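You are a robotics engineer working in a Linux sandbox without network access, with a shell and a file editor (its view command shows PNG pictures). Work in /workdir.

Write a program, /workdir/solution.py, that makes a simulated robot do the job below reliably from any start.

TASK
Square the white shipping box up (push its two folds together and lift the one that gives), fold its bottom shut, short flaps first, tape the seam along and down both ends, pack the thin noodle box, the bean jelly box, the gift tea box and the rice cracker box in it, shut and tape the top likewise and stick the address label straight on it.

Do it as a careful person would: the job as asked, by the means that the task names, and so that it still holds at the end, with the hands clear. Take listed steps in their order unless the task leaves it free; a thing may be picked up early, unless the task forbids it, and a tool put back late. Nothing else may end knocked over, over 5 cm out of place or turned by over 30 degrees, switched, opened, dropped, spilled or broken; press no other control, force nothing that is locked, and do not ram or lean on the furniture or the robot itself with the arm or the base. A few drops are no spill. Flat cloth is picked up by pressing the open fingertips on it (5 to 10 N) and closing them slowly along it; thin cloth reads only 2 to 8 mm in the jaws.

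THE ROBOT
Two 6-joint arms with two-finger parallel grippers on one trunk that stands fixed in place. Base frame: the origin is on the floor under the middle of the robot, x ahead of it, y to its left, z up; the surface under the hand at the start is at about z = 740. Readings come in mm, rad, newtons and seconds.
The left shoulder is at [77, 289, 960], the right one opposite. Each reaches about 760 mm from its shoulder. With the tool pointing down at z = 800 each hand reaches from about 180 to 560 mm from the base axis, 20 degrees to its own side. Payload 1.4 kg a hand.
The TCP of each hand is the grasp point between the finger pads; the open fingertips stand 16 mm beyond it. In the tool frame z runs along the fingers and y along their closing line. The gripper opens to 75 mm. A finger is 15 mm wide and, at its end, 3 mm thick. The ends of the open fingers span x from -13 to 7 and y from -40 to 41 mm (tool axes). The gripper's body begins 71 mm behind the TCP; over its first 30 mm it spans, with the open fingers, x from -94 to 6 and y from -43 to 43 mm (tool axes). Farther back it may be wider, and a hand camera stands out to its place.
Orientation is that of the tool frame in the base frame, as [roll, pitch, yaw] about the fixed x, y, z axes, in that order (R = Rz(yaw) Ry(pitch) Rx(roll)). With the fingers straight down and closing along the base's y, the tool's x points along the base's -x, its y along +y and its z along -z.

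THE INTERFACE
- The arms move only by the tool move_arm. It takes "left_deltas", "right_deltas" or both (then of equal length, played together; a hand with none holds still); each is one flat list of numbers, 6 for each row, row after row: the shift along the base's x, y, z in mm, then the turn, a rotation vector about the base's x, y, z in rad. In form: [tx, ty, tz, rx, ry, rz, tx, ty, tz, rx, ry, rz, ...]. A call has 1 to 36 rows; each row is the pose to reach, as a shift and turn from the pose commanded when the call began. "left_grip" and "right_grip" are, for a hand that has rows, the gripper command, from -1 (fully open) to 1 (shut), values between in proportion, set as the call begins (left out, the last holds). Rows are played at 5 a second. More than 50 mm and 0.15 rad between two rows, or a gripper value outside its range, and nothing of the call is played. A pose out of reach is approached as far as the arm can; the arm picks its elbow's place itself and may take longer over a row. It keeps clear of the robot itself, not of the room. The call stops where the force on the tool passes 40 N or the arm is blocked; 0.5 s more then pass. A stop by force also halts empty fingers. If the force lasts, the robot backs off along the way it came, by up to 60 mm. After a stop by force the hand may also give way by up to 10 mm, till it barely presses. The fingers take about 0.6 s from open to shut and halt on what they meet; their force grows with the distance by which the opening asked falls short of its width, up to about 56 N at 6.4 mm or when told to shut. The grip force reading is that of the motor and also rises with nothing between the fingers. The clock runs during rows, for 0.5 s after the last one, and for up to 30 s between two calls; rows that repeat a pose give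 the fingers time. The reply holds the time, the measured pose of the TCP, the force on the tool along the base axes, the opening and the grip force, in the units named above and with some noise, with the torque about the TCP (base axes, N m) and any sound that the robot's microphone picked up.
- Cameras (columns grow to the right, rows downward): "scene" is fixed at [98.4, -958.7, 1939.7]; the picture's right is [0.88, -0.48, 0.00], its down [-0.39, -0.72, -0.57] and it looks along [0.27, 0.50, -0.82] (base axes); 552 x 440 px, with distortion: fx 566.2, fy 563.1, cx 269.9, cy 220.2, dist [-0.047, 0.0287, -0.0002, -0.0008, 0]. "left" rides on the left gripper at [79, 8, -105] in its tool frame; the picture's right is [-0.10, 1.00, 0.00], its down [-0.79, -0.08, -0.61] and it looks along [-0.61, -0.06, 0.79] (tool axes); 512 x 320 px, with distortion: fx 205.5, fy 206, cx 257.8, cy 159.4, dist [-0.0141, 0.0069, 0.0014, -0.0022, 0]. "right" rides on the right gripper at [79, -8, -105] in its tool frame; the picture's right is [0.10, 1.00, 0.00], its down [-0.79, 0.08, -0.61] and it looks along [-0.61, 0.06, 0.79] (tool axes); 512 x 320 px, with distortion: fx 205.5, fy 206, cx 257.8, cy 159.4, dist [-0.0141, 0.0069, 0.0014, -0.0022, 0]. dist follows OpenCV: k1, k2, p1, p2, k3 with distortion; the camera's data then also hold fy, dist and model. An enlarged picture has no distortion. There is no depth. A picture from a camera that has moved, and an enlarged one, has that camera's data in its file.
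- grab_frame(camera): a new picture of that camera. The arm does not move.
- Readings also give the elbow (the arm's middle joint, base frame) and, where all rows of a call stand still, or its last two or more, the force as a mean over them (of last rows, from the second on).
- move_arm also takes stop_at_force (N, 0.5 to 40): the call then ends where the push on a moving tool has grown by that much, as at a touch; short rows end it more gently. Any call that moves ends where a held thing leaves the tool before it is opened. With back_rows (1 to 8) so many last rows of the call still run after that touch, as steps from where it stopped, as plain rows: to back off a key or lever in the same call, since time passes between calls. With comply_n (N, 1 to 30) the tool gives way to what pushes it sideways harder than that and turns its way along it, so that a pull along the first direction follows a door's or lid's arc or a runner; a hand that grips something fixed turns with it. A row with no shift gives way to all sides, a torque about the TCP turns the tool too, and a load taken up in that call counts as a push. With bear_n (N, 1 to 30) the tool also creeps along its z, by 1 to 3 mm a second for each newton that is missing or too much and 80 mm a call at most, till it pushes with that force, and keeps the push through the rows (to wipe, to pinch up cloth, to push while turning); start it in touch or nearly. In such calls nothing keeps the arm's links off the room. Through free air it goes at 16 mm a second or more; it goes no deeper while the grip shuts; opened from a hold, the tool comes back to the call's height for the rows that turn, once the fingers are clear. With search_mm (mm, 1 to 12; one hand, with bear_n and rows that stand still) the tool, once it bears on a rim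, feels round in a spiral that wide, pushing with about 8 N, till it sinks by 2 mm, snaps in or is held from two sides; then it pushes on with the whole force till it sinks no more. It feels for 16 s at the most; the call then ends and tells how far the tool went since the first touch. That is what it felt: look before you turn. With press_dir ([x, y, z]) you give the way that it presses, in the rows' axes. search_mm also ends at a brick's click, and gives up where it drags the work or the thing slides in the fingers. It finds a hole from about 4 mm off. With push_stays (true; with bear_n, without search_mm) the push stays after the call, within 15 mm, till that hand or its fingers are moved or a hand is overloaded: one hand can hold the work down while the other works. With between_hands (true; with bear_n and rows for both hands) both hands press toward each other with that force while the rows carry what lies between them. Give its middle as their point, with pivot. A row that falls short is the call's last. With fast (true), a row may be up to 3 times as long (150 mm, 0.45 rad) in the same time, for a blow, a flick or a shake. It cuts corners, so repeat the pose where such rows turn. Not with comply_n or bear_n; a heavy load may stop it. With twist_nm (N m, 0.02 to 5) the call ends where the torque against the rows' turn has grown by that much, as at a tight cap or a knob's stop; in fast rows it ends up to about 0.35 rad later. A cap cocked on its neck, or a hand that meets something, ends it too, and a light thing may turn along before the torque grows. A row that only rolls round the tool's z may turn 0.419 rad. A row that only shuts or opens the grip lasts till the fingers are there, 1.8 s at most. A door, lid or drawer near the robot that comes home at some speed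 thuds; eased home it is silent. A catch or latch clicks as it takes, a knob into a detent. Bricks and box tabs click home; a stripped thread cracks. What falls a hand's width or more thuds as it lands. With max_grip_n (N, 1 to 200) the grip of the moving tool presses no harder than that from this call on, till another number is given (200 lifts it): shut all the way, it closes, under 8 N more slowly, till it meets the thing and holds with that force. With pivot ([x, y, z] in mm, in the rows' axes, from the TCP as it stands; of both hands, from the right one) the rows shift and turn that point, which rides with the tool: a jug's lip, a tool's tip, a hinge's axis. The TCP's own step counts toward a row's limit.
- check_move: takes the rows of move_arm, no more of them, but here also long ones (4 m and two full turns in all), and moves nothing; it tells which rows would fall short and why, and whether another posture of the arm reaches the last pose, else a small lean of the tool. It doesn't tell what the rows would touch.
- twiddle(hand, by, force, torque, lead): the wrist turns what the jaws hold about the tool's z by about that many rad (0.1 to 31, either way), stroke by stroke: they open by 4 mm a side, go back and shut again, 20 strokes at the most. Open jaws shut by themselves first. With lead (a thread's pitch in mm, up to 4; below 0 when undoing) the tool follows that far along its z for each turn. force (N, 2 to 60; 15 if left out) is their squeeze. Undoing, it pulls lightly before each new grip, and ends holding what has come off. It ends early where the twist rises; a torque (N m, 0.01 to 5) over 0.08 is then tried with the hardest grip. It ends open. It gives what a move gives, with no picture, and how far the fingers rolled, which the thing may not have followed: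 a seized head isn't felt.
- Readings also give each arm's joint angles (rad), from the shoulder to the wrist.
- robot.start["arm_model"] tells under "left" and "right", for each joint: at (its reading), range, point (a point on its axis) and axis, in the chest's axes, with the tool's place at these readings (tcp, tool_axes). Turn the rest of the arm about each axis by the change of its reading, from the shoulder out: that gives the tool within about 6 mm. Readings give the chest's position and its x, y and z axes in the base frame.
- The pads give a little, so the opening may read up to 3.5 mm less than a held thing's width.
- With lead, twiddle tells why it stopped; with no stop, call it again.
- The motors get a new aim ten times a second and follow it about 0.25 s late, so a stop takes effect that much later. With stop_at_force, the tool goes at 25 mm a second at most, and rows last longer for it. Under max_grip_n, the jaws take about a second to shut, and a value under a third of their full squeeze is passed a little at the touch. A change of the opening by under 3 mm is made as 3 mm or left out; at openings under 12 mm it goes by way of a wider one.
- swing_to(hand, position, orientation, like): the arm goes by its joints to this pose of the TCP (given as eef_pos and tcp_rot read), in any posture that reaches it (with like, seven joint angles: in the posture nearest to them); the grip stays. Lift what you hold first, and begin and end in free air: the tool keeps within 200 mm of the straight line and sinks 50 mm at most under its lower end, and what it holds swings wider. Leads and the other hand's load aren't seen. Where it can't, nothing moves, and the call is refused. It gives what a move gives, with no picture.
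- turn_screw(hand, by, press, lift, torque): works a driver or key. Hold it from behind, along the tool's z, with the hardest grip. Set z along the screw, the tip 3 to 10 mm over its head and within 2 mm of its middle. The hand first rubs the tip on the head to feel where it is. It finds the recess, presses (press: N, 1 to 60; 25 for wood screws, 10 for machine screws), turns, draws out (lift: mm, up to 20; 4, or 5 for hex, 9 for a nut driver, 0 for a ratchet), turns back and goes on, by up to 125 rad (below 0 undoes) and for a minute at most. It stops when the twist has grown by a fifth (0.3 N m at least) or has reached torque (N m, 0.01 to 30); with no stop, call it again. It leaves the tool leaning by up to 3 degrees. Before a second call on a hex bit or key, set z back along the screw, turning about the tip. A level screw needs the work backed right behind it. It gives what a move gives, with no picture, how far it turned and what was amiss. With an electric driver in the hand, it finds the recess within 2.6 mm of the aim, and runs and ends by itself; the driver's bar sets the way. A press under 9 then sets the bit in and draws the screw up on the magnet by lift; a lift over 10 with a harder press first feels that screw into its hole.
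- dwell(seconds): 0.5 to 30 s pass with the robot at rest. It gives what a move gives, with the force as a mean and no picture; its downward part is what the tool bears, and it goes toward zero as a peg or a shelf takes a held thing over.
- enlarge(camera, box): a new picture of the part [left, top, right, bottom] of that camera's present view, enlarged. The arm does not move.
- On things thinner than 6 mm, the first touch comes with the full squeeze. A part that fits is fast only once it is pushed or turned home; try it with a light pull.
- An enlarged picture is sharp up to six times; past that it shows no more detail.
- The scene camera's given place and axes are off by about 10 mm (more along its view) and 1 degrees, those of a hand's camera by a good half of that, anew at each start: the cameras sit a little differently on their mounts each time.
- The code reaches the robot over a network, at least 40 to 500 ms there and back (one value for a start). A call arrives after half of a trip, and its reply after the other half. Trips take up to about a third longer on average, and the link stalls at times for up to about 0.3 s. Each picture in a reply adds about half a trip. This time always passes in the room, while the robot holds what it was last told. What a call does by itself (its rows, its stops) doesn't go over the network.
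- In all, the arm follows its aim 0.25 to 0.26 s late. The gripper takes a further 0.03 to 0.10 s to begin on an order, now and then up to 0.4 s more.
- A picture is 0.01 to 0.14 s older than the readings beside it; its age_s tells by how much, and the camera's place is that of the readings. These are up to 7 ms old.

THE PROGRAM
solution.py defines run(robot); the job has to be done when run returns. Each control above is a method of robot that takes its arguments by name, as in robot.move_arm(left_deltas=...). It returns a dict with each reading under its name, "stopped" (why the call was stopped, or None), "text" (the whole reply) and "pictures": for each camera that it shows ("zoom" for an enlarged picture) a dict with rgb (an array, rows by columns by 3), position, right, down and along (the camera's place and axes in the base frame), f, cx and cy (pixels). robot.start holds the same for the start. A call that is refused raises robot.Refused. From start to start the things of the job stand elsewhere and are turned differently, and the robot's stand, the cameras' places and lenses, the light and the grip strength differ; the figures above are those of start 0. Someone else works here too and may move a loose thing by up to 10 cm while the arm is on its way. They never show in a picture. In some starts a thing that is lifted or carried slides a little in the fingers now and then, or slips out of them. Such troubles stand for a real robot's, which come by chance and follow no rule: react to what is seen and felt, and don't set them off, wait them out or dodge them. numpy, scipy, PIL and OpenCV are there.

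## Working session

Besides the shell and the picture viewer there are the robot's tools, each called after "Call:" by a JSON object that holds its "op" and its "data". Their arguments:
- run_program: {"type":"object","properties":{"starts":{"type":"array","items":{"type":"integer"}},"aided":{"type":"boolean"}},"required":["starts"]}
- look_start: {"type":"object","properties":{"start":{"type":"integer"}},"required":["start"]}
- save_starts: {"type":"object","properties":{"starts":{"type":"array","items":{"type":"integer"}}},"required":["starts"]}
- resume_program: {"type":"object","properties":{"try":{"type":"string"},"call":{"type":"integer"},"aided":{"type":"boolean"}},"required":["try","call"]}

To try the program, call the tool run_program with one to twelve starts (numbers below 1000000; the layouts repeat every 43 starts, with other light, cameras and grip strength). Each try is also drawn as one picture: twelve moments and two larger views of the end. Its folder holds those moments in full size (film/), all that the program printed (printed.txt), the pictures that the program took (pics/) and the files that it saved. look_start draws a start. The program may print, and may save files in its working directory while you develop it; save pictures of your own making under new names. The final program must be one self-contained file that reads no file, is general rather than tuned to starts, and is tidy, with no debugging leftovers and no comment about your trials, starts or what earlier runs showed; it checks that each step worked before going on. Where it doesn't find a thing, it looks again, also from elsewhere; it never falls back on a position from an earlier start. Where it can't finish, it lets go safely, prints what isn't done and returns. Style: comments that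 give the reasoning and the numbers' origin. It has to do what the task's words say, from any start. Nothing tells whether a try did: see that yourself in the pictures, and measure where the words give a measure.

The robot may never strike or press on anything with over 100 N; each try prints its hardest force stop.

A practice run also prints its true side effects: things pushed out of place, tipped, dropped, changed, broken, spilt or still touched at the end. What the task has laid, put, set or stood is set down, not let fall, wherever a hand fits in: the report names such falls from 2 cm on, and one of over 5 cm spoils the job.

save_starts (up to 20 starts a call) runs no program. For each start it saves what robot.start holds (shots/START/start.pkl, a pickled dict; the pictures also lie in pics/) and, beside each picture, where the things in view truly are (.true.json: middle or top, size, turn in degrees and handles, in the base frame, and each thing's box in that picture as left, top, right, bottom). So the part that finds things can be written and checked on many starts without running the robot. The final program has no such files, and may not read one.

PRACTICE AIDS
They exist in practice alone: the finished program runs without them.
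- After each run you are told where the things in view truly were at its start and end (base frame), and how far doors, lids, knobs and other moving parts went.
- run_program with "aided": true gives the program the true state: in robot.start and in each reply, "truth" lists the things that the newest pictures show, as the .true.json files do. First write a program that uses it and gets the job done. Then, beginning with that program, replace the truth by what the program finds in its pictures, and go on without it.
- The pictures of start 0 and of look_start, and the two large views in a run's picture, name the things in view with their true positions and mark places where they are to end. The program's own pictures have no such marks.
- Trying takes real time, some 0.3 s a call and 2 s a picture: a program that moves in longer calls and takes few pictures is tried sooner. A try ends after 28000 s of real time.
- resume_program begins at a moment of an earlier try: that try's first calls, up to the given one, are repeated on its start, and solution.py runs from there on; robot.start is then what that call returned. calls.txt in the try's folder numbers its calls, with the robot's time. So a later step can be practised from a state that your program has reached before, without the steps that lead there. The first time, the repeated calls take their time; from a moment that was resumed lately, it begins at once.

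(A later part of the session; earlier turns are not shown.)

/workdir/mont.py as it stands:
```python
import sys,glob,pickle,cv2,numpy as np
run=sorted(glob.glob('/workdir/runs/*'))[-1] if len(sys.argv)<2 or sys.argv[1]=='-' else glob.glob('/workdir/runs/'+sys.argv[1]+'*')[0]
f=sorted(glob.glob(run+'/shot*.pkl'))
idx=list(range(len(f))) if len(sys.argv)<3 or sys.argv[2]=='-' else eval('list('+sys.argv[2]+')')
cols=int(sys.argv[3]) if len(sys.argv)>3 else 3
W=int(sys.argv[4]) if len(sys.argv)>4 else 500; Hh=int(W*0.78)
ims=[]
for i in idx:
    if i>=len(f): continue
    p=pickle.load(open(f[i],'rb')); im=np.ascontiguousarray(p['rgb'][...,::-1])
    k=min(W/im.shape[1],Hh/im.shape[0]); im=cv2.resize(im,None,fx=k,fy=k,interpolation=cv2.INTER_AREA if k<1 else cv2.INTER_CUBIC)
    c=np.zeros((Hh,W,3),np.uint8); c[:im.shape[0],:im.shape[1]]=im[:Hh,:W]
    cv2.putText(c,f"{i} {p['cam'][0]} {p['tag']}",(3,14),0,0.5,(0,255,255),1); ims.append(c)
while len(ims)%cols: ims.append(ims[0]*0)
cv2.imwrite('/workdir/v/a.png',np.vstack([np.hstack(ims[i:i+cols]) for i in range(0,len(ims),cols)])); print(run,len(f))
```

```bash
cd /workdir && cat solution.py && cat job.py && cat dv.py
```

```text
import sys; sys.path.insert(0,'/workdir')
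from job import *
c=vec(373.5,-274.5,740); u=turn(Z,-94)[:,0]; v=cross(Z,u)
def arc(out,half,hinge,R,phi,push=0,off=0,side=0*Z,r=None):
    r=r or np.interp(phi,[0,45,90,130],[74,70,62,72])
    d=-sind(phi)*out+cosd(phi)*Z; o=cosd(phi)*out+sind(phi)*Z
    return (*by_tip(c+half*out+hinge*Z+side+r*d+(off+np.interp(phi,[0,70,90],[12,8,5]))*o,R),-push*o)
def RB(lean,out,swing): return turn(Z,-swing)@turn(u,out)@tool(-sind(lean)*u-cosd(lean)*Z,Z)
RL=tool(-Z+np.tan(np.radians(57))*u+np.tan(np.radians(8))*v,-Z)
RR=tool(-Z-np.tan(np.radians(20))*u+np.tan(np.radians(22))*v,u-0.45*v)
sl=lambda phi,*a: arc(-u,120,184,RL,phi,*a,side=-20*v,r=np.interp(phi,[45,90],[72,46]))
sr=lambda *a,**k: arc(u,120,184,RB(28,22,0),*a,side=40*v,r=70)
bar=lambda at,up,push,R=RB(37,14,9): (*by_tip(c+at*u+42*v+(186+up)*Z,R),-push*Z)
RN=poking(u,50,20); RF=poking(-u,25,50)
nl=lambda *a,**k: arc(-v,87,187.5,RN,*a,side=-60*u,**k)
fr=lambda *a,**k: arc(v,87,187.5,RF,*a,side=30*u,**k)
backl=lambda off,up=0: by_tip(c-(125+off)*u+38*v+(150+up)*Z,RL)
backr=lambda off,up=0: by_tip(c+(126+off)*u-20*v+(168+up)*Z,RB(36,22,0))
def cam(phi,down,up=0):
    edge=c-60*u+(86*sind(phi)-88)*v+(187.5+86*cosd(phi)+up)*Z
    return edge-RN@vec(-25,11*np.sign(RN[2,1])*-1,-8),RN,down*(0.25*v-Z)
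def run(robot):
    b=Job(robot,'/workdir/runs/037_start0/short.ck')
    def rep(tag,look=True):
        b.shot(); b.angles(tag); b.rep('')
        if look: b.look(c+184*Z,450,tag)
        if np.linalg.norm(vec(*b.truth['box']['centre'][:2])-(c-87*v)[:2])>30: raise Trouble('moved')
    W=[(15,0),(27,2),(45,3),(65,3.5),(80,3.5),(96,3.5)]
    b.swing(left=sl(0,0,30)[:2],right=backr(40)); b.move(right=backr(-1),speed=50)
    b.move(left=[sl(*w) for w in W],speed=50); b.move(left=[sl(70,0),sl(45,0,10),sl(10,0,35)],speed=80)
    b.move(left=backl(35),right=backr(35)); b.move(left=backl(-1),right=sr(0,0,30),speed=50)
    b.move(right=[sr(*w) for w in W],speed=50); rep('right')
    b.move(left=[backl(30),sl(10,0,35),sl(45,0,8)]); b.move(left=[sl(*w) for w in ((65,4),(80,5.5),(96,7))],speed=50); rep('fold')
    b.move(right=[bar(40,20,2,RB(30,18,4)),bar(-10,22,1.5,RB(32,16,7)),bar(-61,20,1.5)],speed=50); b.arm['right'].works_at=vec(-50,0,-18)
    b.move(right=bar(-61,-8,4),speed=50); rep('bar')
    b.move(left=[sl(70,0,5),sl(40,0,60)],right=bar(-61,-8,7),speed=80); rep('left off')
    b.move(left=[cam(-8,0,40),cam(-8,0,12)]); b.move(left=cam(-4,0,-2),speed=40); b.save('bar')
    b.move(left=[cam(0,9),cam(10,8.5),cam(20,6.5)],speed=40); rep('20')
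    b.move(left=[cam(30,5.5),cam(42,5)],speed=40); rep('near')
    b.arm['right'].works_at=TIP*Z; b.move(right=bar(-61,-7,4,RB(19,6,2)))
    b.move(left=[cam(55,5),nl(70,6),nl(90,13)],speed=50); rep('near 90')
    b.move(right=[bar(-61,20,0,RB(19,6,2)),bar(-20,110,0,RB(20,20,5))],speed=100)
    b.swing(right=fr(0,0,25,r=120)[:2]); b.move(right=fr(0,0,25)); b.move(right=[fr(*w) for w in ((0,0),(15,2),(30,3),(50,4.5),(70,6),(90,10))],speed=50); rep('far'); b.save('both')
from dv import *
LONG, WIDE, HIGH, FLAP, CARD = 240.0, 170.0, 101.0, 86.0, 3.5

def leaning(u, along, out):
    """Fingers down, their flat faces square to u, leaning toward u by `along` and away from the robot by `out` degrees."""
    v = cross(Z, u)
    return turn(v, -along) @ turn(u, out) @ tool(-Z, -v)

def poking(toward, lean, swing):
    """Fingers leaning `lean` degrees, their tips' edge level, pointing `toward` but turned `swing` degrees away from the robot."""
    away = cross(Z, toward) * np.sign(cross(Z, toward)[0])
    ahead = cosd(swing) * toward + sind(swing) * away
    return tool(sind(lean) * ahead - cosd(lean) * Z, sind(swing) * toward - cosd(swing) * away)

class Job(Dev):
    def flat(self):
        T={t['name'].replace('white shipping ',''):t for t in self.now['truth']}; P=[]
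        for k,at in (('box',0),('box left wall',-35),('box back wall',170),('box right wall',205)):
            if k in T: P.append((at,vec(*T[k]['centre'][:2],TABLE)))
        if 'box inside' in T: u=turn(Z,T['box inside']['yaw'])[:,0]
        elif 'box' in T: u=turn(Z,T['box']['yaw'])[:,0]
        else: u=cross(Z,unit(vec(*[T[k] for k in T if 'wall' in k][0]['axis'])*[1,1,0]))
        return np.mean([p-at*u for at,p in P],0),u
    def shear(self):
        T={t['name'].replace('white shipping ',''):t for t in self.now['truth']}
        for k in ('box left wall','box right wall'):
            if k in T: return T[k]['now']
        return round(180-T['box back wall']['now'],1) if 'box back wall' in T else -1
    def walls(self):
        """centre, u, shear from the truth"""
        self.shot(); T=self.truth; fresh={t['name'].replace('white shipping ','') for t in self.now['truth']}
        if not {'box left wall','box right wall'}<=fresh: log('   stale walls',fresh)
        a,c=vec(*T['box left wall']['centre']),vec(*T['box right wall']['centre']); self.angles()
        log('   walls',(a+c)/2,round(heading(c-a),1),T['box left wall']['now'],T['box left wall']['axis'])
        return (a+c)/2, unit((c-a)*[1,1,0]), T['box left wall']['now']

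    def slide(self, to, yaw):
        for _ in range(3):
            O, u = self.flat()
            if np.linalg.norm(O - to) < 8 and abs(heading(u) - yaw) < 3:
                break
            at = lambda O, u, up, push: (*by_tip(O + 85 * u + (13 + up) * Z, leaning(u, 0, 0) @ turn(Z, 90)), push)
            u2 = turn(Z, yaw)[:, 0]
            drag = 2.5 * unit(to - O)
            self.swing(right=at(O, u, 70, 0)[:2], grip={'right': -1})
            self.move(right=[at(O, u, 10, 0 * Z), at(O, u, -2, -4 * Z)], speed=60); self.rep('pressed','right')
            self.move(right=[at(O, u, -2, drag - 4 * Z), at(to, u2, -2, drag - 4 * Z)], speed=60); self.rep('dragged','right'); self.shot(); log('slid', self.flat()[0] - O, to - O, heading(self.flat()[1]) - yaw)
            self.move(right=[at(to, u2, 0, 0 * Z), at(to, u2, 60, 0 * Z)], speed=60)
            self.shot(); log('slid', self.flat()[0] - to, heading(self.flat()[1]) - yaw)

    def square(self):
        O, u = self.flat()
        v = cross(Z, u)

        def stop(lean, swing, shift=0.0, up=0.0, push=0.0):
            R = poking(u, lean, swing)
            return (*by_tip(O + (shift - LONG / 2 - 3) * u + up * Z, R), push * u - ((2 + push / 5) * Z if up <= 0 else 0))

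        def fold(angle, lean, swing, shift=0.0, off=0.0, push=0.0, up=0.0):
            steep = np.interp(angle, [2, 70, 90, 110], [1, 35, 60, 75])
            out = cosd(steep) * u + sind(steep) * Z
            corner = O + (shift + LONG / 2 + WIDE * cosd(angle) + 3) * u + (2.5 + WIDE * sind(angle) + up) * Z
            return (*by_tip(corner + off * out, poking(-u, lean, swing)), -push * out)

        first = self.choose('left', lambda a, o: [stop(a, o, -10, 60), stop(a, o, 15)], [(30, 0), (32, 25), (32, 45), (38, 25), (38, 45)])
        shift, last = 0, 0
        lean = self.choose('right', lambda a, o: [fold(2, a, o, 0, 12), fold(50, a, o, shift / 3), fold(90, a, o, shift), fold(140, a, o, shift)],
                           [(20, 0), (24, 30), (28, 50), (34, 60), (40, 65)])
        log('first',first,'shift',shift,last,'lean',lean)
        self.swing(left=stop(*first, -10, 90), right=fold(2, *lean, off=9, up=90), grip={'left': 1, 'right': 1})
        span = lambda: np.linalg.norm(self.tip('right') - self.tip('left'))
        for higher in (8.6, 7.8, 9.2, 8.4):
            self.move(left=stop(*first, -10, 20), right=fold(2, *lean, off=9, up=12))
            self.move(left=stop(*first, -10, -1), right=fold(2, *lean, off=9, up=-13), speed=40); self.rep('down')
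            hinge = self.tip('right')[2] + higher
            up = hinge - TABLE - 8.4
            for _ in range(8):
                self.move(right=fold(2, *lean, off=6, up=up), speed=40)
                miss = hinge - self.tip('right')[2]
                if abs(miss) < 0.5:
                    break
                up += 0.8 * miss
            log('hinge',hinge,_,miss,up)
            self.move(left=stop(*first, 14, -1), speed=20); self.rep('touch')
            O = O + 5 * u
            self.move(left=stop(*first, 0, -1, 5), right=fold(2, *lean, push=5, up=up))
            self.move(left=stop(*first, 0, -1, 11), right=fold(5, *lean, push=11), hold=1)
            flat = span(); gave = 0
            if flat > 390:
                self.move(left=[stop(*first, 0, -1, p) for p in (22, 22, 22, 11, 11)],
                          right=[fold(a, *lean, push=p) for a, p in ((7, 22), (17, 22), (17, 22), (20, 11), (36, 11))], speed=50, hold=1)
                gave = flat - span()
            self.shot(); log('push',self.shear(),flat,gave); self.rep('')
            if 10 < gave < 35:
                break
            self.move(left=stop(*first, 0, -2, 3), right=fold(20, *lean, push=3), speed=60)
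            self.move(left=stop(*first, -8, 30), right=fold(15, *lean, off=30), speed=40)
            self.shot(); O, u = self.flat()
        else:
            raise Trouble('the carton does not open')
        self.move(left=stop(*first, 0, -2, 5), right=[fold(a, *lean, push=6) for a in (45, 58, 70, 82)], speed=70)
        shift = 0
        self.move(left=stop(*first, 0, -1, 1), right=fold(93, *lean, push=9)); self.rep('90')
        self.move(left=[stop(*first, -12, 15), stop(*first, -45, 90), stop(*first, -160, 170)]); self.walls(); self.save('sq90')
        top = 144
        self.move(right=[fold(a, *lean, shift, push=np.interp(a, [100, 125], [8, 5])) for a in np.linspace(100, top, 5)], speed=60, hold=2); self.rep('top','right'); self.walls()
        self.move(right=[fold(a, *lean, shift, off=(top - a) / 3.5, push=max(0, (a - 100) / 10)) for a in np.linspace(top - 10, 82, 6)], speed=80)
        self.move(right=fold(82, *lean, shift, off=35))
        return self.walls()

    def tumble(self, c, u, pinch, high, low, to):
        """pinch: (v, z) on the end walls; high/low: heights of the pinch; to: where the pinch ends."""
        v = cross(Z, u)
        mid = c * [1, 1, 0] + pinch[0] * v + (TABLE + pinch[1]) * Z
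        end = to * [1, 1, 0] + (TABLE + low) * Z
        side = {'left': -1, 'right': 1}

        def at(h, p, along, out, off=0.0, push=0.0):
            return (*by_tip(p + side[h] * (LONG / 2 + 2 + off) * u, leaning(u, -side[h] * along, out)), -side[h] * push * u)

        lean = {h: self.choose(h, lambda a, o: [at(h, mid + 100 * Z, a, o, 25), at(h, mid, a, o), at(h, end + 15 * Z, a, o, 25)],
                               [(a, o) for o in (0, 15, 30) for a in (38, 48)]) for h in HANDS}
        log('lean',lean)
        both = lambda *args, **kw: {h: [at(h, p, *lean[h], **kw) for p in args] for h in HANDS}
        self.swing(**{h: w[0] for h, w in both(mid + 170 * Z, off=35).items()})
        self.move(**both(mid, off=15))
        self.move(**both(mid, off=-6), speed=30); self.rep('touch')
        self.move(**both(mid, push=7)); self.rep('pinch')
        top = end + (high - low) * Z
        self.move(**both(mid + (top - mid) * 0.5, push=7), speed=70); self.walls()
        self.move(**both(top, push=7), speed=60, hold=3); self.rep('top'); self.walls()
        self.move(**both(end, push=7), speed=30); self.walls()
        self.move(**both(end, off=0)); self.move(**both(end, off=30), speed=60); self.walls()
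"""development wrapper: logging, shots, checkpoints, truth"""
from core import *
import pickle, os, glob
np.set_printoptions(precision=1,suppress=True,linewidth=220)
_log=[None]
def log(*a):
    if _log[0] is None: _log[0]=open('log.txt','a')
    print(*a,file=_log[0],flush=True)
class Dev(Robot):
    def __init__(s,robot,state=None):
        s.shots=0
        if state is None:
            s.calls=0; s.truth={}; Robot.__init__(s,robot); s.see(robot.start); s.scene=robot.start['pictures']['scene']
        else:
            s.__dict__.update(pickle.load(open(state,'rb'))); s.robot=robot; s.shots=0
            s.__dict__.setdefault('push',{h:np.zeros(3) for h in HANDS})
            for a in s.arm.values(): a.__dict__.setdefault('load',(0.,np.zeros(3))); a.__dict__.setdefault('works_at',TIP*Z)
    def see(s,r):
        for t in r.get('truth') or []: s.truth[t['name'].replace('white shipping ','')]=t
    def call(s,name,**a):
        r=Robot.call(s,name,**a); s.calls+=1; s.see(r); return r
    def save(s,name):
        pickle.dump({k:v for k,v in s.__dict__.items() if k!='robot'},open(name+'.ck','wb')); log('## checkpoint',name,'call',s.calls)
    def play(s,tracks,grip=None,**o):
        why=Robot.play(s,tracks,grip,**o)
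        if why: log('   !',why[:170])
        if why and not o: raise Trouble(why)
        return why
    def rep(s,tag='',hs=HANDS):
        for h in ([hs] if isinstance(hs,str) else hs):
            p,R=s.pose(h); g,G=s.goal(h)
            log(f"{tag} t={s.now['clock']} {h[0]} tip={s.tip(h)} e={p-g} er={np.degrees(logm(R@G.T))} F={s.force(h)} g={s.gap(h)}")
    def shot(s,cam='scene',box=None,tag=''):
        r=s.call('enlarge',camera=cam,box=[int(x) for x in box]) if box is not None else s.call('grab_frame',camera=cam)
        pic=dict(r['pictures']['zoom' if box is not None else cam]); pic['cam']=cam; pic['tag']=tag
        pic['state']={k:v for k,v in s.now.items() if k!='pictures'}; pic['truth']=dict(s.truth)
        pickle.dump(pic,open(f'shot{s.shots:03d}.pkl','wb')); s.shots+=1
        return pic
    def look(s,p,size=300,tag=''):
        c=s.scene; d=np.array(p)-c['position']; z=d@c['along']; u=c['cx']+c['f']*(d@c['right'])/z; v=c['cy']+c['f']*(d@c['down'])/z; k=size/2*c['f']/z
        return s.shot('scene',[max(0,u-k*1.25),max(0,v-k),min(552,u+k*1.25),min(440,v+k)],tag)
    def angles(s,tag=''):
        fresh={t['name'].replace('white shipping ','') for t in s.now.get('truth') or []}
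        log('   ang',tag,' '.join(f"{k.replace('box ','').replace(' flap','').replace(' bottom','B').replace(' top','T').replace(' wall','W')}={t['now']:.0f}" for k,t in sorted(s.truth.items()) if 'now' in t and k in fresh),
            *[(k,t.get('centre',t.get('top')),t['yaw'],t.get('tilt')) for k,t in s.truth.items() if k in fresh and k=='box'])
    def load_cal(s,n):
        for h,e in pickle.load(open(f'/workdir/cal{n}.pkl','rb')).items(): s.arm[h].error=e
```

```bash
cd /workdir && cat core.py
```

```text
import numpy as np
import cv2
from scipy.ndimage import gaussian_filter, map_coordinates
from scipy.optimize import least_squares
from scipy.spatial.transform import Rotation

HANDS = ('left', 'right')
X, Y, Z = np.eye(3)
TABLE = 740.0
TIP = 16.0                      # the fingertips stand this far beyond the TCP


class Trouble(Exception):
    """A step did not work and cannot be mended."""


def vec(*a):
    return np.array(a, float)


def unit(v):
    v = np.asarray(v, float)
    return v / np.linalg.norm(v)


def cross(a, b):
    return np.array([a[1] * b[2] - a[2] * b[1], a[2] * b[0] - a[0] * b[2], a[0] * b[1] - a[1] * b[0]])


def sind(a):
    return np.sin(np.radians(a))


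def cosd(a):
    return np.cos(np.radians(a))


def wrap(a, period=360.0):
    return (a + period / 2) % period - period / 2


def heading(v):
    return float(np.degrees(np.arctan2(v[1], v[0])))


def rot(axis, angle):
    """Rotation matrix about a unit axis, angle in rad."""
    x, y, z = axis
    c, s = np.cos(angle), np.sin(angle)
    k = 1 - c
    return np.array([[c + x * x * k, x * y * k - z * s, x * z * k + y * s],
                     [y * x * k + z * s, c + y * y * k, y * z * k - x * s],
                     [z * x * k - y * s, z * y * k + x * s, c + z * z * k]])


def turn(axis, degrees):
    return rot(axis, np.radians(degrees))


def expm(v):
    n = np.linalg.norm(v)
    return np.eye(3) if n < 1e-12 else rot(np.asarray(v) / n, n)


def logm(R):
    v = vec(R[2, 1] - R[1, 2], R[0, 2] - R[2, 0], R[1, 0] - R[0, 1]) / 2
    s, c = np.linalg.norm(v), (np.trace(R) - 1) / 2
    if c < -0.9:
        return Rotation.from_matrix(R).as_rotvec()
    return v if s < 1e-9 else v * np.arctan2(s, c) / s


def tool(z, x=None, y=None):
    """Tool orientation with the fingers along z and its x (or y) as near to the given one as can be."""
    z = unit(z)
    x = cross(y, z) if x is None else np.asarray(x, float)
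    x = unit(x - z * (x @ z))
    return np.c_[x, cross(z, x), z]


def by_tip(p, R):
    """TCP pose that puts the fingertips at p."""
    return np.asarray(p, float) - TIP * R[:, 2], R


def between(a, b, s):
    return a[0] + (b[0] - a[0]) * s, expm(s * logm(b[1] @ a[1].T)) @ a[1]


# ---------------------------------------------------------------- the arms

class Arm:
    """Kinematics of one arm: as the motors read it, and as it truly stands."""
    JOINTS = [0, 1, 3, 4, 5, 6]                         # the third reading is a fixed dummy
    MASS = (1.24, 0.85, 0.46, 0.35, 0.7)                # kg, upper arm to gripper: rough, they only scale the sag
    SAG = np.radians([0, 0.045, 0.03, 0.42, 0.7, 0])    # rad per N m of gravity, measured with the hand cameras

    STIFF = vec(80, 80, 80, 12, 12, 12)                 # N m per rad by which a joint lags its command

    def __init__(self, model, chest):
        self.at = np.array(model['at'])[self.JOINTS]
        self.range = np.array(model['range'])[self.JOINTS]
        self.point = np.array(model['point'])[self.JOINTS] + chest
        self.axis = np.array([unit(a) for a in np.array(model['axis'])[self.JOINTS]])
        self.tcp = np.array(model['tcp']) + chest
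        self.axes = Rotation.from_matrix(np.array(model['tool_axes']).T).as_matrix()
        self.base = self.point[0]
        # Joint zeros (6, rad), tilt (2, rad) and shift (3, mm) of the foot, shift (3, mm) and turn (3, rad) of the camera.
        self.error = np.zeros(17)
        self.load = (0.0, np.zeros(3))                  # weight (N) and centre (tool axes) of what the hand holds
        self.works_at = TIP * Z                         # the point (tool axes) with which the hand pushes

    def chain(self, q):
        """TCP, tool axes, and each joint's point and axis for these joint angles."""
        R, t, points, axes = np.eye(3), np.zeros(3), [], []
        for p, a, d in zip(self.point, self.axis, q - self.at):
            points.append(R @ p + t)
            axes.append(R @ a)
            step = rot(a, d)
            t = t + R @ (p - step @ p)
            R = R @ step
        return R @ self.tcp + t, R @ self.axes, np.array(points), np.array(axes)

    def sag(self, q):
        p, R, points, axes = self.chain(q)
        centres = np.vstack([(points[1:5] + points[2:6]) / 2, p + R @ vec(-40, 0, -100)])
        out = np.zeros(6)
        for i in range(1, 5):
            moment = (centres[i - 1:] - points[i]).T @ self.MASS[i - 1:]
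            moment += (p + R @ self.load[1] - points[i]) * self.load[0] / 9.81
            out[i] = self.SAG[i] * (axes[i] @ cross(moment, -Z)) * 9.81e-3
        return out

    def command(self, q, push):
        """The pose to command so that the soft joints stand at q while they bear the load and push with this force."""
        p, R, points, axes = self.chain(q)
        torque = (np.cross(axes, p + R @ self.works_at - points) @ push
                  + np.cross(axes, p + R @ self.load[1] - points) @ Z * self.load[0]) / 1000
        return self.chain(np.clip(q + torque / self.STIFF, self.range[:, 0] + 0.004, self.range[:, 1] - 0.004))[:2]

    def foot(self, error):
        R = expm(vec(error[6], error[7], 0))
        return self.base - R @ self.base + error[8:11], R

    def true_pose(self, q, error=None, sag=None):
        error = self.error if error is None else error
        p, R = self.chain(q + error[:6] + (self.sag(q) if sag is None else sag))[:2]
        t, F = self.foot(error)
        return F @ p + t, F @ R

    def solve(self, pose, q, steps=40):
        """Joint angles for a pose as the motors would read it, and by how much they miss it (mm)."""
        q = np.array(q, float)
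        for _ in range(steps):
            p, R, points, axes = self.chain(q)
            miss = np.r_[pose[0] - p, 200 * logm(pose[1] @ R.T)]        # a rad counts as 200 mm, the hand's length
            if miss @ miss < 0.01:
                break
            J = np.vstack([np.cross(axes, p - points).T, 200 * axes.T])
            step = np.linalg.solve(J.T @ J + 30 * np.eye(6), J.T @ miss)
            step *= min(1.0, 0.5 / np.abs(step).max())
            new = np.clip(q + step, self.range[:, 0] - 0.3, self.range[:, 1] + 0.3)
            if np.abs(new - q).max() < 1e-4:
                break
            q = new
        return q, float(np.linalg.norm(miss))

    def readings_for(self, pose, q):
        """Joint readings at which the tool truly has this pose, and the room left (rad; below 0: out of reach)."""
        t, F = self.foot(self.error)
        true, miss = self.solve((F.T @ (pose[0] - t), F.T @ pose[1]), q + self.error[:6])
        q = true - self.error[:6] - self.sag(true)
        room = min((q - self.range[:, 0]).min(), (self.range[:, 1] - q).min())
        return q, room if miss < 1 else min(room, -miss / 200)

    def posture(self, pose):
        """As readings_for, starting from an elbow-up posture that faces the pose."""
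        wrist = pose[0] + pose[1] @ vec(-44, 0, -166)
        swing = np.radians(heading(wrist - self.base)) * self.axis[0, 2]
        return self.readings_for(pose, vec(swing, 0.5, 1.3, 0.7, 1.57, 0))


class Robot:
    """Moves the hands in true coordinates, and keeps track of what they were told."""

    def __init__(self, robot):
        self.robot = robot
        self.now = dict(robot.start)
        self.arm = {h: Arm(robot.start['arm_model'][h], np.array(robot.start['chest position'])) for h in HANDS}
        self.aim = {h: self.joints(h) for h in HANDS}            # commanded joint angles
        self.told = {h: self.read_pose(h) for h in HANDS}        # commanded pose, in the motors' terms
        self.push = {h: np.zeros(3) for h in HANDS}              # commanded push
        self.scene_error = np.zeros(6)

    def call(self, name, **args):
        reply = getattr(self.robot, name)(**args)
        self.now.update(reply)
        return reply

    def joints(self, h):
        return np.array(self.now[h + '_joint angles'])[Arm.JOINTS]

    def read_pose(self, h):
        return np.array(self.now[h + '_eef_pos']), Rotation.from_euler('xyz', self.now[h + '_tcp_rot']).as_matrix()

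    def pose(self, h):
        """Where the TCP truly is."""
        return self.arm[h].true_pose(self.joints(h))

    def goal(self, h):
        """Where the TCP would truly be if it followed its command."""
        return self.arm[h].true_pose(self.aim[h])

    def tip(self, h):
        p, R = self.pose(h)
        return p + TIP * R[:, 2]

    def gap(self, h):
        return self.now[h + '_finger_gap']

    def force(self, h):
        return np.array(self.now[h + '_ft_force'])

    def play(self, tracks, grip=None, **options):
        """Plays rows of (joint readings, push). Returns why it stopped, or None."""
        poses = {h: [self.told[h]] for h in tracks}
        for k in range(max(len(t) for t in tracks.values())):
            step = {h: (poses[h][-1], self.arm[h].command(*t[min(k, len(t) - 1)])) for h, t in tracks.items()}
            parts = 1 + int(max(max(np.linalg.norm(a[0] - b[0]) / 48, np.linalg.norm(logm(a[1] @ b[1].T)) / 0.145)
                                for a, b in step.values()))         # a row may be 50 mm and 0.15 rad long
            for h, (a, b) in step.items():
                poses[h] += [between(a, b, (i + 1) / parts) for i in range(parts)]
        for first in range(1, len(next(iter(poses.values()))), 36):
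            args = dict(options)
            for h in poses:
                p0, R0 = self.told[h]
                rows = poses[h][first:first + 36]
                args[h + '_deltas'] = [float(x) for p, R in rows for x in np.r_[p - p0, logm(R @ R0.T)]]
                self.told[h] = rows[-1]
                if grip and h in grip and first == 1:
                    args[h + '_grip'] = float(grip[h])
            reply = self.call('move_arm', **args)
            short = [line for line in reply['text'].split('\n') if 'out of reach' in line]
            if reply['stopped'] or short:
                for h in poses:
                    self.aim[h], self.push[h], self.told[h] = self.joints(h), np.zeros(3), self.read_pose(h)
                return reply['stopped'] or short[0]
        for h, t in tracks.items():
            self.aim[h], self.push[h] = t[-1]
        return None

    def reach(self, h, pose, q):
        q, room = self.arm[h].readings_for(pose, q)
        if room < -0.06:
            raise Trouble(f'the {h} hand cannot reach {np.round(pose[0])} ({room:.2f}, {np.round(q, 2).tolist()})')
        return np.clip(q, self.arm[h].range[:, 0] + 0.004, self.arm[h].range[:, 1] - 0.004)

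    def room(self, h, poses):
        """The least room (rad) that the joints have along these poses."""
        q, least = self.arm[h].posture(poses[0])
        for pose in poses[1:]:
            if least < -0.3:
                break
            q, room = self.arm[h].readings_for(pose, q)
            least = min(least, room)
        return least

    def choose(self, h, way, options, enough=0.15):
        """The first of the options for which the poses way(*option) are well in reach, else the one nearest to it."""
        best = None
        for option in options:
            room = self.room(h, way(*option))
            if room >= enough:
                return option
            if best is None or room > best[0]:
                best = room, option
        return best[1]

    def move(self, left=None, right=None, speed=150, spin=0.6, hold=0, grip=None, **options):
        """Straight lines through poses (place, axes and, if given, a push in N), both hands in step.

        speed is in mm/s and spin in rad/s; a push changes by 12 N a second at most."""
        ways = {h: w if isinstance(w, list) else [w] for h, w in zip(HANDS, (left, right)) if w is not None}
        legs = max(len(w) for w in ways.values())
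        for h, w in ways.items():
            w = [(*pose, np.zeros(3))[:3] for pose in w]
            ways[h] = [(*self.goal(h), self.push[h])] + w + [w[-1]] * (legs - len(w))
        tracks = {h: [(self.aim[h], self.push[h])] for h in ways}
        for k in range(legs):
            time = max(max(np.linalg.norm(w[k + 1][0] - w[k][0]) / speed + np.linalg.norm(w[k + 1][2] - w[k][2]) / 12,
                           np.linalg.norm(logm(w[k + 1][1] @ w[k][1].T)) / spin) for w in ways.values())
            n = max(1, int(np.ceil(time * 5 - 0.05)))               # five rows a second
            for h, w in ways.items():
                for s in np.arange(1, n + 1) / n:
                    q = self.reach(h, between(w[k], w[k + 1], s), tracks[h][-1][0])
                    tracks[h].append((q, w[k][2] + (w[k + 1][2] - w[k][2]) * s))
        return self.play({h: t[1:] + t[-1:] * hold for h, t in tracks.items()}, grip, **options)

    def swing(self, left=None, right=None, speed=220, spin=0.7, grip=None):
        """Goes to a pose by the joints, which gets round the wrist's limits."""
        tracks = {}
        for h, pose in zip(HANDS, (left, right)):
            if pose is None:
                continue
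            arm, start, n = self.arm[h], self.aim[h], 4
            end, room = arm.posture(pose)
            if room < 0:
                raise Trouble(f'the {h} hand cannot reach {np.round(pose[0])} ({room:.2f}, {np.round(end, 2).tolist()})')
            while True:
                rows = [arm.chain(start + (end - start) * i / n)[:2] for i in range(n + 1)]
                load = 5 * max(max(np.linalg.norm(a[0] - b[0]) / speed, np.linalg.norm(logm(a[1] @ b[1].T)) / spin)
                               for a, b in zip(rows, rows[1:]))
                if load <= 1:
                    break
                n = int(n * load) + 1
            tracks[h] = [(start + (end - start) * (i + 1) / n, np.zeros(3)) for i in range(n)]
        return self.play(tracks, grip)

    def settle(self, left=None, right=None, within=1.2, tries=3):
        """In free air: makes up for the joints' friction, which leaves the tool some mm short of its command."""
        want = {h: self.reach(h, p, self.aim[h]) for h, p in zip(HANDS, (left, right)) if p is not None}
        for _ in range(tries):
            tracks = {h: [(self.aim[h] + np.clip(q - self.joints(h), -0.03, 0.03), np.zeros(3))] for h, q in want.items()
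                      if np.linalg.norm(self.arm[h].true_pose(q)[0] - self.pose(h)[0]) > within}
            if not tracks:
                break
            self.play(tracks)

    def grip(self, h, value, rows=4, **options):
        return self.play({h: [(self.aim[h], self.push[h])] * rows}, {h: value}, **options)
```

```bash
cd /workdir && cat col.py t4.py dry.py r.sh; cat runs/046_start0/log.txt | tail -50
```

```text
"""offline collision model: named spheres of an arm, distance to panels"""
from off import *
def seg(a,b,r,name,step=10):
    a,b=np.array(a,float),np.array(b,float); n=max(1,int(np.linalg.norm(b-a)/step))
    return [(a+(b-a)*i/n,r,name) for i in range(n+1)]
def hand(gap=0):
    S=[]
    for s in (-1,1):
        for z,x0,t in ((14,-5,2),(5,-13,5),(-8,-22,10),(-22,-33,15),(-36,-50,20),(-50,-93,25),(-62,-93,25)):
            for y in {gap/2+1,gap/2+t-1}: S+=seg((x0,s*y,z),(4,s*y,z),2,'tip' if z>0 else 'finger')
    for y in (-34,-17,0,17,34): S+=seg((-89,y,-76),(-1,y,-76),9,'plate')
    S+=seg((-44,0,-105),(-44,0,-172),29,'roll')+seg((-84,0,-95),(-84,0,-100),14,'plate')
    S+=seg((-10,0,-120),(75,0,-120),5,'stalk')+[(vec(84,0,-120),17,'camera')]
    return S
def spheres(h,pose,gap=0):
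    A=ARM[h]; q,room=A.posture(pose[:2]); p,R,pts,ax=A.chain(q+A.error[:6]+A.sag(q)); t,F=A.foot(A.error)
    S=[(p+R@c,r,n) for c,r,n in hand(gap)]
    w=p+R@vec(-44,0,-166); a=ax[4]*np.sign(ax[4]@(pts[4]-w))
    e1=unit(cross(a,ax[3])); e2=cross(a,e1)
    for d in (35,55,70):
        for k in range(8): S.append((w+d*a+21*(np.cos(k*np.pi/4)*e1+np.sin(k*np.pi/4)*e2),10,'j5'))
    S+=seg(w+45*a,pts[3],33,'link4')+seg(pts[3]-20*ax[3],pts[3]+20*ax[3],34,'j4')+seg(pts[3],pts[2],36,'fore',25)+seg(pts[2],pts[1],40,'upper',30)
    return np.array([F@c+t for c,_,_ in S]),np.array([r for _,r,_ in S]),[n for _,_,n in S],room,q
def panel(P,o,a,b,la,lb):
    d=P-o; s=np.clip(d@a,-la,la); t=np.clip(d@b,0,lb); return np.linalg.norm(d-s[:,None]*a-t[:,None]*b,axis=1)-1.75
def carton(c,u,hinge,left=0,right=0,near=0,far=0):
    v=cross(Z,u); out={}
    for n,o,half,along,la,phi,z in (('L',-u,120,v,82,left,0),('R',u,120,v,82,right,0),('N',-v,87,u,117,near,3.5),('F',v,87,u,117,far,3.5)):
        out[n+'flap']=(c+half*o+(hinge+z)*Z,along,-sind(phi)*o+cosd(phi)*Z,la,86); out[n+'wall']=(c+half*o+(hinge+z)*Z,along,-Z,la+3,hinge+z)
    return out
def check(tag,panels,left=None,right=None,gap=(0,0),near=22,skip=('tip',)):
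    got={h:spheres(h,p,g) for h,p,g in zip(HANDS,(left,right),gap) if p is not None}; s=tag
    for h,(P,r,names,room,q) in got.items():
        s+=f' | {h[0]} room {room:.2f}'+(f' {q.round(1).tolist()}' if room<0.1 else '')
        r=np.where([n in skip for n in names],-99,r)
        for k,pl in panels.items():
            d=panel(P,*pl)-r; i=d.argmin()
            if d[i]<near: s+=f' {names[i]}-{k} {d[i]:.0f}'
        d=P[:,2]-r-740; i=d.argmin()
        if d[i]<near: s+=f' {names[i]}-table {d[i]:.0f}'
    if len(got)==2:
        (P,r,n,*_),(Q,t,m,*_)=got.values(); D=np.linalg.norm(P[:,None]-Q[None],axis=2)-r[:,None]-t[None]; i,j=np.unravel_index(D.argmin(),D.shape)
        s+=f' | {n[i]}/{m[j]} {D[i,j]:.0f}'
    print(s)
from col import *
from solution import *
for h,e in pickle.load(open('cal0.pkl','rb')).items(): ARM[h].error=e
check('c',carton(c,u,184,96,96),sl(96),bar(-61,-8,3))
for n in (0,20,42): check('a',carton(c,u,184,96,96,n),cam(n,0),bar(-61,-8,3))
for n in (42,55): check('a',carton(c,u,184,96,96,n),cam(n,0),bar(-61,-7,4,RB(19,6,2)))
for n in (70,90): check('a',carton(c,u,184,96,96,n),nl(n,0),bar(-61,-7,4,RB(19,6,2)))
for p in (cam(0,0),cam(55,0),nl(70)): t=p[0]+16*p[1][:,2]-c; print(t@u,t@v,t[2])
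"""runs solution.py with perfectly following arms (reach check only)"""
import sys,os,numpy as np,traceback
os.chdir('/tmp'); sys.path.insert(0,'/workdir')
import core,dv,pickle
worst={}
def play(s,tracks,grip=None,**o):
    for h,t in tracks.items():
        s.aim[h],s.push[h]=t[-1]; q=np.zeros(7); q[core.Arm.JOINTS]=t[-1][0]; s.now[h+'_joint angles']=q
        r=s.arm[h].range; Q=np.array([x[0] for x in t]); room=np.minimum(Q-r[:,0],r[:,1]-Q).min(0)
        if room.min()<0.08: print('tight',h,'joint',room.argmin()+1,round(room.min(),2),'line',[f.lineno for f in traceback.extract_stack() if f.filename.endswith('solution.py')])
def call(s,name,**a): return s.now
dv.Dev.play=play; dv.Dev.call=call; dv.Dev.shot=lambda *a,**k:None; dv.Dev.save=lambda *a:None; dv._log[0]=open('/dev/null','w')
class R: start=pickle.load(open(f'/workdir/shots/{sys.argv[1] if len(sys.argv)>1 else 0}/start.pkl','rb'))
import solution
try: solution.run(R()); print('dry ok')
except Exception as e: print(''.join(traceback.format_exc().split('\n',1)[1:])[-900:])
#!/bin/bash
# last run's log and montage
cd /workdir; d=$(ls -d runs/* | tail -1); cat $d/log.txt | cut -c1-${W:-220}; rm -f v/a.png; python3 mont.py - "${1:--}" ${2:-4} ${3:-400} 2>/dev/null
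   ang right backB=-2 backT=2 backW=92 frontB=-2 leftB=42 leftT=1 leftW=88 rightB=94 rightT=-0 rightW=88 ('box', [291.0, -267.0, 876.0], -94.0, 90)
 t=141.8 l tip=[ 421.4 -152.8  891.9] e=[1.4 0.6 1.9] er=[-0.  -0.6 -0.2] F=[-0.9  0.8  0.1] g=0.0
 t=141.8 r tip=[ 408.8 -330.7  922.7] e=[-1.1 -3.7  1.1] er=[-0.2 -0.2 -0.4] F=[-1.2 -1.9  3.7] g=0.0
   ang fold backB=-2 backT=1 backW=92 frontB=-2 leftB=90 leftT=1 leftW=88 rightB=94 rightT=-0 rightW=88 ('box', [291.0, -266.0, 876.0], -94.0, 90)
 t=147.9 l tip=[ 359.4 -210.   928.4] e=[ 1.3 -1.4  5.1] er=[-0.7 -0.5  0. ] F=[ 1.2 -1.3  4.8] g=0.0
 t=147.9 r tip=[ 408.5 -330.7  922.3] e=[-1.4 -3.7  0.7] er=[-0.3 -0.1 -0.4] F=[-1.  -0.8  3.3] g=0.0
   ang bar backB=-2 backT=2 backW=92 frontB=-2 frontT=0 leftB=94 leftT=1 leftW=88 rightB=105 rightW=88 ('box', [294.0, -253.0, 876.0], -93.0, 90)
 t=153.2 l tip=[ 357.2 -207.2  924. ] e=[-0.7  1.3  0.9] er=[0.3 0.3 0. ] F=[0.  0.2 2.5] g=0.0
 t=153.2 r tip=[ 420.5 -231.2  914.7] e=[ 1.2 -8.  -2.8] er=[-2.7  0.  -1.1] F=[-5.1 -2.6  4.5] g=0.0
   ang left off backB=-2 backT=1 backW=92 frontB=-2 frontT=0 leftB=96 leftT=1 leftW=88 rightB=109 rightT=-0 rightW=88 ('box', [294.0, -253.0, 876.0], -93.0, 90)
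 t=156.6 l tip=[ 358.6 -148.7 1016.8] e=[-3.7 -2.5 -7.1] er=[ 0.2  0.4 -0.3] F=[-2.2  2.8 -3.2] g=0.0
 t=156.6 r tip=[ 419.9 -231.2  911.1] e=[ 0.7 -8.1 -6.5] er=[-2.2  0.5 -1.2] F=[-0.3 -2.8  7.3] g=0.0
   ang near backB=-1 backT=3 backW=88 frontB=19 frontT=-0 leftB=96 leftT=1 leftW=92 rightB=108 rightT=-0 rightW=92 ('box', [307.0, -253.0, 876.0], -98.0, 90)
 t=164.4 l tip=[ 329.9 -187.   997.8] e=[-2.4 -0.3 11.4] er=[-1.3 -0.3 -0.6] F=[-3.9  0.3  4.9] g=0.0
 t=164.4 r tip=[ 422.9 -231.5  911.6] e=[ 3.5 -8.4 -6. ] er=[-2.2 -0.2 -1.2] F=[ 1.6 -0.9  4.7] g=0.0
   ang up backB=-1 backT=4 backW=88 frontB=18 frontT=-1 leftB=98 leftT=1 leftW=92 rightB=88 rightW=92 ('box', [308.0, -253.0, 876.0], -98.0, 90)
 t=166.3 l tip=[ 329.9 -187.   997.8] e=[-2.4 -0.3 11.4] er=[-1.3 -0.3 -0.6] F=[-5.   2.4  3.1] g=0.0
 t=166.3 r tip=[ 419.4 -230.9  911.4] e=[ 0.2 -7.9 -7.4] er=[-1.5  0.3 -0.9] F=[-1.9 -1.   1.2] g=0.0
   ang near 90 backB=-1 backT=3 backW=89 frontB=39 frontT=-3 leftB=94 leftT=1 leftW=91 rightB=88 rightT=-0 rightW=91 ('box', [323.0, -241.0, 876.0], -107.0, 90)
 t=170.1 l tip=[ 327.5 -179.6  912. ] e=[-25.6   7.7 -19.5] er=[ 4.3  3.5 -3.5] F=[-2.7 -1.8 14.9] g=0.0
 t=170.1 r tip=[ 432.3 -231.6  917.9] e=[12.4 -8.6 -1.1] er=[-1.5 -2.3 -1.4] F=[ 3.5 -1.9  5.2] g=0.0
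```

View /workdir/start0/pics/000_scene.png

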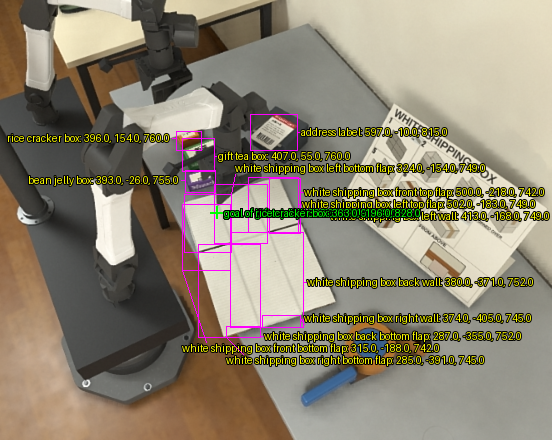

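```bash
cd /workdir && sed -i 's/edge=c-60\*u/edge=c-92*u/; s/side=-60\*u/side=-85*u/' solution.py && python3 t4.py && python3 dry.py
```

```text
c | l room 1.01 finger-Lflap 8 finger-Lwall 17 plate-Nflap 18 | r room 0.39 finger-Lflap 4 finger-Rflap -4 j5-Fflap 19 | finger/camera 26
a | l room 0.68 finger-Nflap 0 | r room 0.39 finger-Lflap 4 finger-Rflap -4 j5-Fflap 19 | finger/camera 59
a | l room 0.72 finger-Nflap 0 | r room 0.39 finger-Lflap 4 finger-Rflap -4 j5-Fflap 19 | finger/camera 48
a | l room 0.75 finger-Nflap -0 | r room 0.39 finger-Lflap 4 finger-Rflap -4 roll-Nflap 3 j5-Fflap 19 | tip/plate 44
a | l room 0.75 finger-Nflap -0 | r room 0.40 finger-Lflap 15 plate-Nflap 17 plate-Fflap 11 | plate/camera 13
a | l room 0.77 finger-Nflap -1 | r room 0.40 finger-Lflap 15 plate-Nflap 4 plate-Fflap 11 | plate/camera 13
a | l room 0.80 finger-Nflap 8 | r room 0.40 finger-Lflap 15 plate-Nflap 6 plate-Fflap 11 | plate/camera 39
a | l room 0.80 finger-Lflap 14 finger-Lwall 14 finger-Nflap 10 | r room 0.40 finger-Lflap 15 finger-Nflap 20 plate-Fflap 11 | plate/camera 53
-59.528934458321785 -102.78594297981991 266.4995862418318
-59.52893445832177 -32.338867170966644 229.82715976802183
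-84.99999999999996 -28.134089339529144 217.43886147319222
dry ok
```

Call:
{"op": "resume_program", "data": {"try": "037_start0", "call": 72, "aided": true}}

```text
start 0: the program crashed; ended at 154 s after 17 calls; force stops 0; side effects: gift carton right bottom is still touched; gift carton left bottom is still touched; picture: runs/047_start0/film.png
truly, at the start (base frame, mm): white shipping box middle [407.0, -203.0, 742.0], turned -99.0 degrees; thin noodle box middle [559.0, 148.0, 754.0], turned -15.0 degrees; white shipping box inside top [363.0, -196.0, 828.0], turned -99.0 degrees; bean jelly box middle [393.0, -26.0, 755.0], turned -8.0 degrees; gift tea box middle [407.0, 55.0, 760.0], turned -1.0 degrees; rice cracker box middle [396.0, 154.0, 760.0], turned -90.0 degrees; address label middle [597.0, -10.0, 815.0], turned -67.0 degrees; white shipping box left bottom flap middle [324.0, -154.0, 749.0], turned to 0.0 degrees (shut 90.0, open 0.0); white shipping box front bottom flap middle [315.0, -188.0, 742.0], turned to 0.0 degrees (shut 90.0, open 0.0); white shipping box left wall middle [413.0, -168.0, 749.0], turned to 2.0 degrees (shut 90.0, open 0.0); white shipping box back bottom flap middle [287.0, -355.0, 752.0], turned to 0.0 degrees (shut 90.0, open 0.0); white shipping box back wall middle [380.0, -371.0, 752.0], turned to 178.0 degrees (shut 90.0, open 0.0); white shipping box left top flap middle [502.0, -183.0, 749.0], turned to 0.0 degrees (shut 90.0, open 0.0); white shipping box front top flap middle [500.0, -218.0, 742.0], turned to 0.0 degrees (shut 90.0, open 0.0); white shipping box right bottom flap middle [285.0, -391.0, 745.0], turned to -0.0 degrees (shut 90.0, open 0.0); white shipping box right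 wall middle [374.0, -405.0, 745.0], turned to 2.0 degrees (shut 90.0, open 0.0)
truly, at the end (base frame, mm): white shipping box middle [297.0, -185.0, 876.0], turned -87.0 degrees; thin noodle box middle [559.0, 148.0, 754.0], turned -15.0 degrees; white shipping box inside top [384.0, -180.0, 921.0], turned -87.0 degrees; gift tea box middle [407.0, 55.0, 760.0], turned -1.0 degrees; rice cracker box middle [396.0, 154.0, 760.0], turned -90.0 degrees; address label middle [597.0, -10.0, 815.0], turned -67.0 degrees; white shipping box right bottom flap middle [388.0, -260.0, 919.0], turned to 95.5 degrees (shut 90.0, open 0.0); white shipping box left bottom flap middle [379.0, -102.0, 920.0], turned to 94.8 degrees (shut 90.0, open 0.0); white shipping box back bottom flap middle [472.0, -178.0, 970.0], turned to -1.5 degrees (shut 90.0, open 0.0); white shipping box front bottom flap middle [296.0, -185.0, 970.0], turned to -1.4 degrees (shut 90.0, open 0.0); white shipping box back wall middle [471.0, -178.0, 876.0], turned to 90.7 degrees (shut 90.0, open 0.0); white shipping box right wall middle [390.0, -303.0, 876.0], turned to 89.3 degrees (shut 90.0, open 0.0); white shipping box left wall middle [378.0, -59.0, 876.0], turned to 89.3 degrees (shut 90.0, open 0.0); white shipping box front top flap middle [297.0, -185.0, 783.0], turned to 0.2 degrees (shut 90.0, open 0.0); white shipping box left top flap middle [378.0, -60.0, 787.0], turned to 1.2 degrees (shut 90.0, open 0.0); white shipping box right top flap middle [390.0, -303.0, 787.0], turned to -0.0 degrees (shut 90.0, open 0.0)
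truly, parts that move: white shipping box left bottom flap turns from 90 (shut) to 0 (open) degrees: 0 at the start, 0 to 115.4 on the way, 94.8 at the end; white shipping box front bottom flap turns from 90 (shut) to 0 (open) degrees: 0 at the start, -1.7 to 0 on the way, -1.4 at the end; white shipping box left wall turns from 90 (shut) to 0 (open) degrees: 2 at the start, 2 to 89.4 on the way, 89.3 at the end; white shipping box back bottom flap turns from 90 (shut) to 0 (open) degrees: 0 at the start, -1.5 to 0 on the way, -1.5 at the end; white shipping box back wall turns from 90 (shut) to 0 (open) degrees: 178 at the start, 90.6 to 178 on the way, 90.7 at the end; white shipping box left top flap turns from 90 (shut) to 0 (open) degrees: 0 at the start, 0 to 1.3 on the way, 1.2 at the end; white shipping box front top flap turns from 90 (shut) to 0 (open) degrees: 0 at the start, -0.1 to 1.6 on the way, 0.2 at the end; white shipping box right bottom flap turns from 90 (shut) to 0 (open) degrees: -0 at the start, -0 to 95.5 on the way, 95.5 at the end
Traceback (most recent call last):
  File "solution.py", line 35, in run
    b.move(right=bar(-61,-8,4),speed=50); rep('bar')
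                                          ~~~^^^^^^^
  File "solution.py", line 27, in rep
    if np.linalg.norm(vec(*b.truth['box']['centre'][:2])-(c-87*v)[:2])>30: raise Trouble('moved')
                                                                           ^^^^^^^^^^^^^^^^^^^^^^
core.Trouble: moved
```

```bash
cd /workdir && ./r.sh; ls runs | tail -3; ls runs/047_start0 runs/047_start0/film
```

```text
   ang right backB=-2 backT=2 backW=92 frontB=-2 leftB=34 leftT=1 leftW=88 rightB=94 rightT=-0 rightW=88 ('box', [290.0, -267.0, 876.0], -93.0, 90)
 t=141.8 l tip=[ 421.6 -152.2  891.2] e=[1.6 1.3 1.2] er=[-0.2 -0.3  0.1] F=[-1.8  2.  -0.4] g=0.0
 t=141.8 r tip=[ 408.9 -330.5  922.7] e=[-1.  -3.5  1. ] er=[-0.2 -0.4 -0.2] F=[-0.7 -2.3  5.1] g=0.0
   ang fold backB=-2 backW=92 frontB=-2 frontT=0 leftB=115 leftT=1 leftW=88 rightB=95 rightT=-0 rightW=88 ('box', [290.0, -267.0, 876.0], -93.0, 90)
 t=147.9 l tip=[ 352.4 -195.6  908.4] e=[ -6.    3.7 -15.3] er=[1.9 1.6 0. ] F=[ 0.3 -2.2  5.5] g=0.0
 t=147.9 r tip=[ 408.8 -330.8  922.5] e=[-1.1 -3.7  0.8] er=[-0.3 -0.3 -0.3] F=[-1.9 -1.5  3.7] g=0.0
   ang bar backB=-2 backW=91 frontB=-1 frontT=0 leftB=95 leftT=1 leftW=89 rightB=96 rightW=89 ('box', [297.0, -185.0, 876.0], -87.0, 90)
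 t=153.8 l tip=[ 349.1 -184.5  894.6] e=[ -9.2  14.2 -28.3] er=[5.2 3.2 0.9] F=[-0.7 -1.6  2.6] g=0.0
 t=153.8 r tip=[ 422.  -219.6  920.8] e=[ 2.4 -3.   2.9] er=[-0.2  0.  -0.7] F=[ 0.5 -1.5  7.3] g=0.0
/workdir/runs/047_start0 6
045_start0
046_start0
047_start0
runs/047_start0:
calls.txt
film
film.png
log.txt
pics
printed.txt
shot000.pkl
shot001.pkl
shot002.pkl
shot003.pkl
shot004.pkl
shot005.pkl
solution.py

runs/047_start0/film:
00_117s.png
01_124s.png
02_124s.png
03_132s.png
04_142s.png
05_142s.png
06_142s.png
07_142s.png
08_148s.png
09_154s.png
10_154s.png
11_154s.png
```

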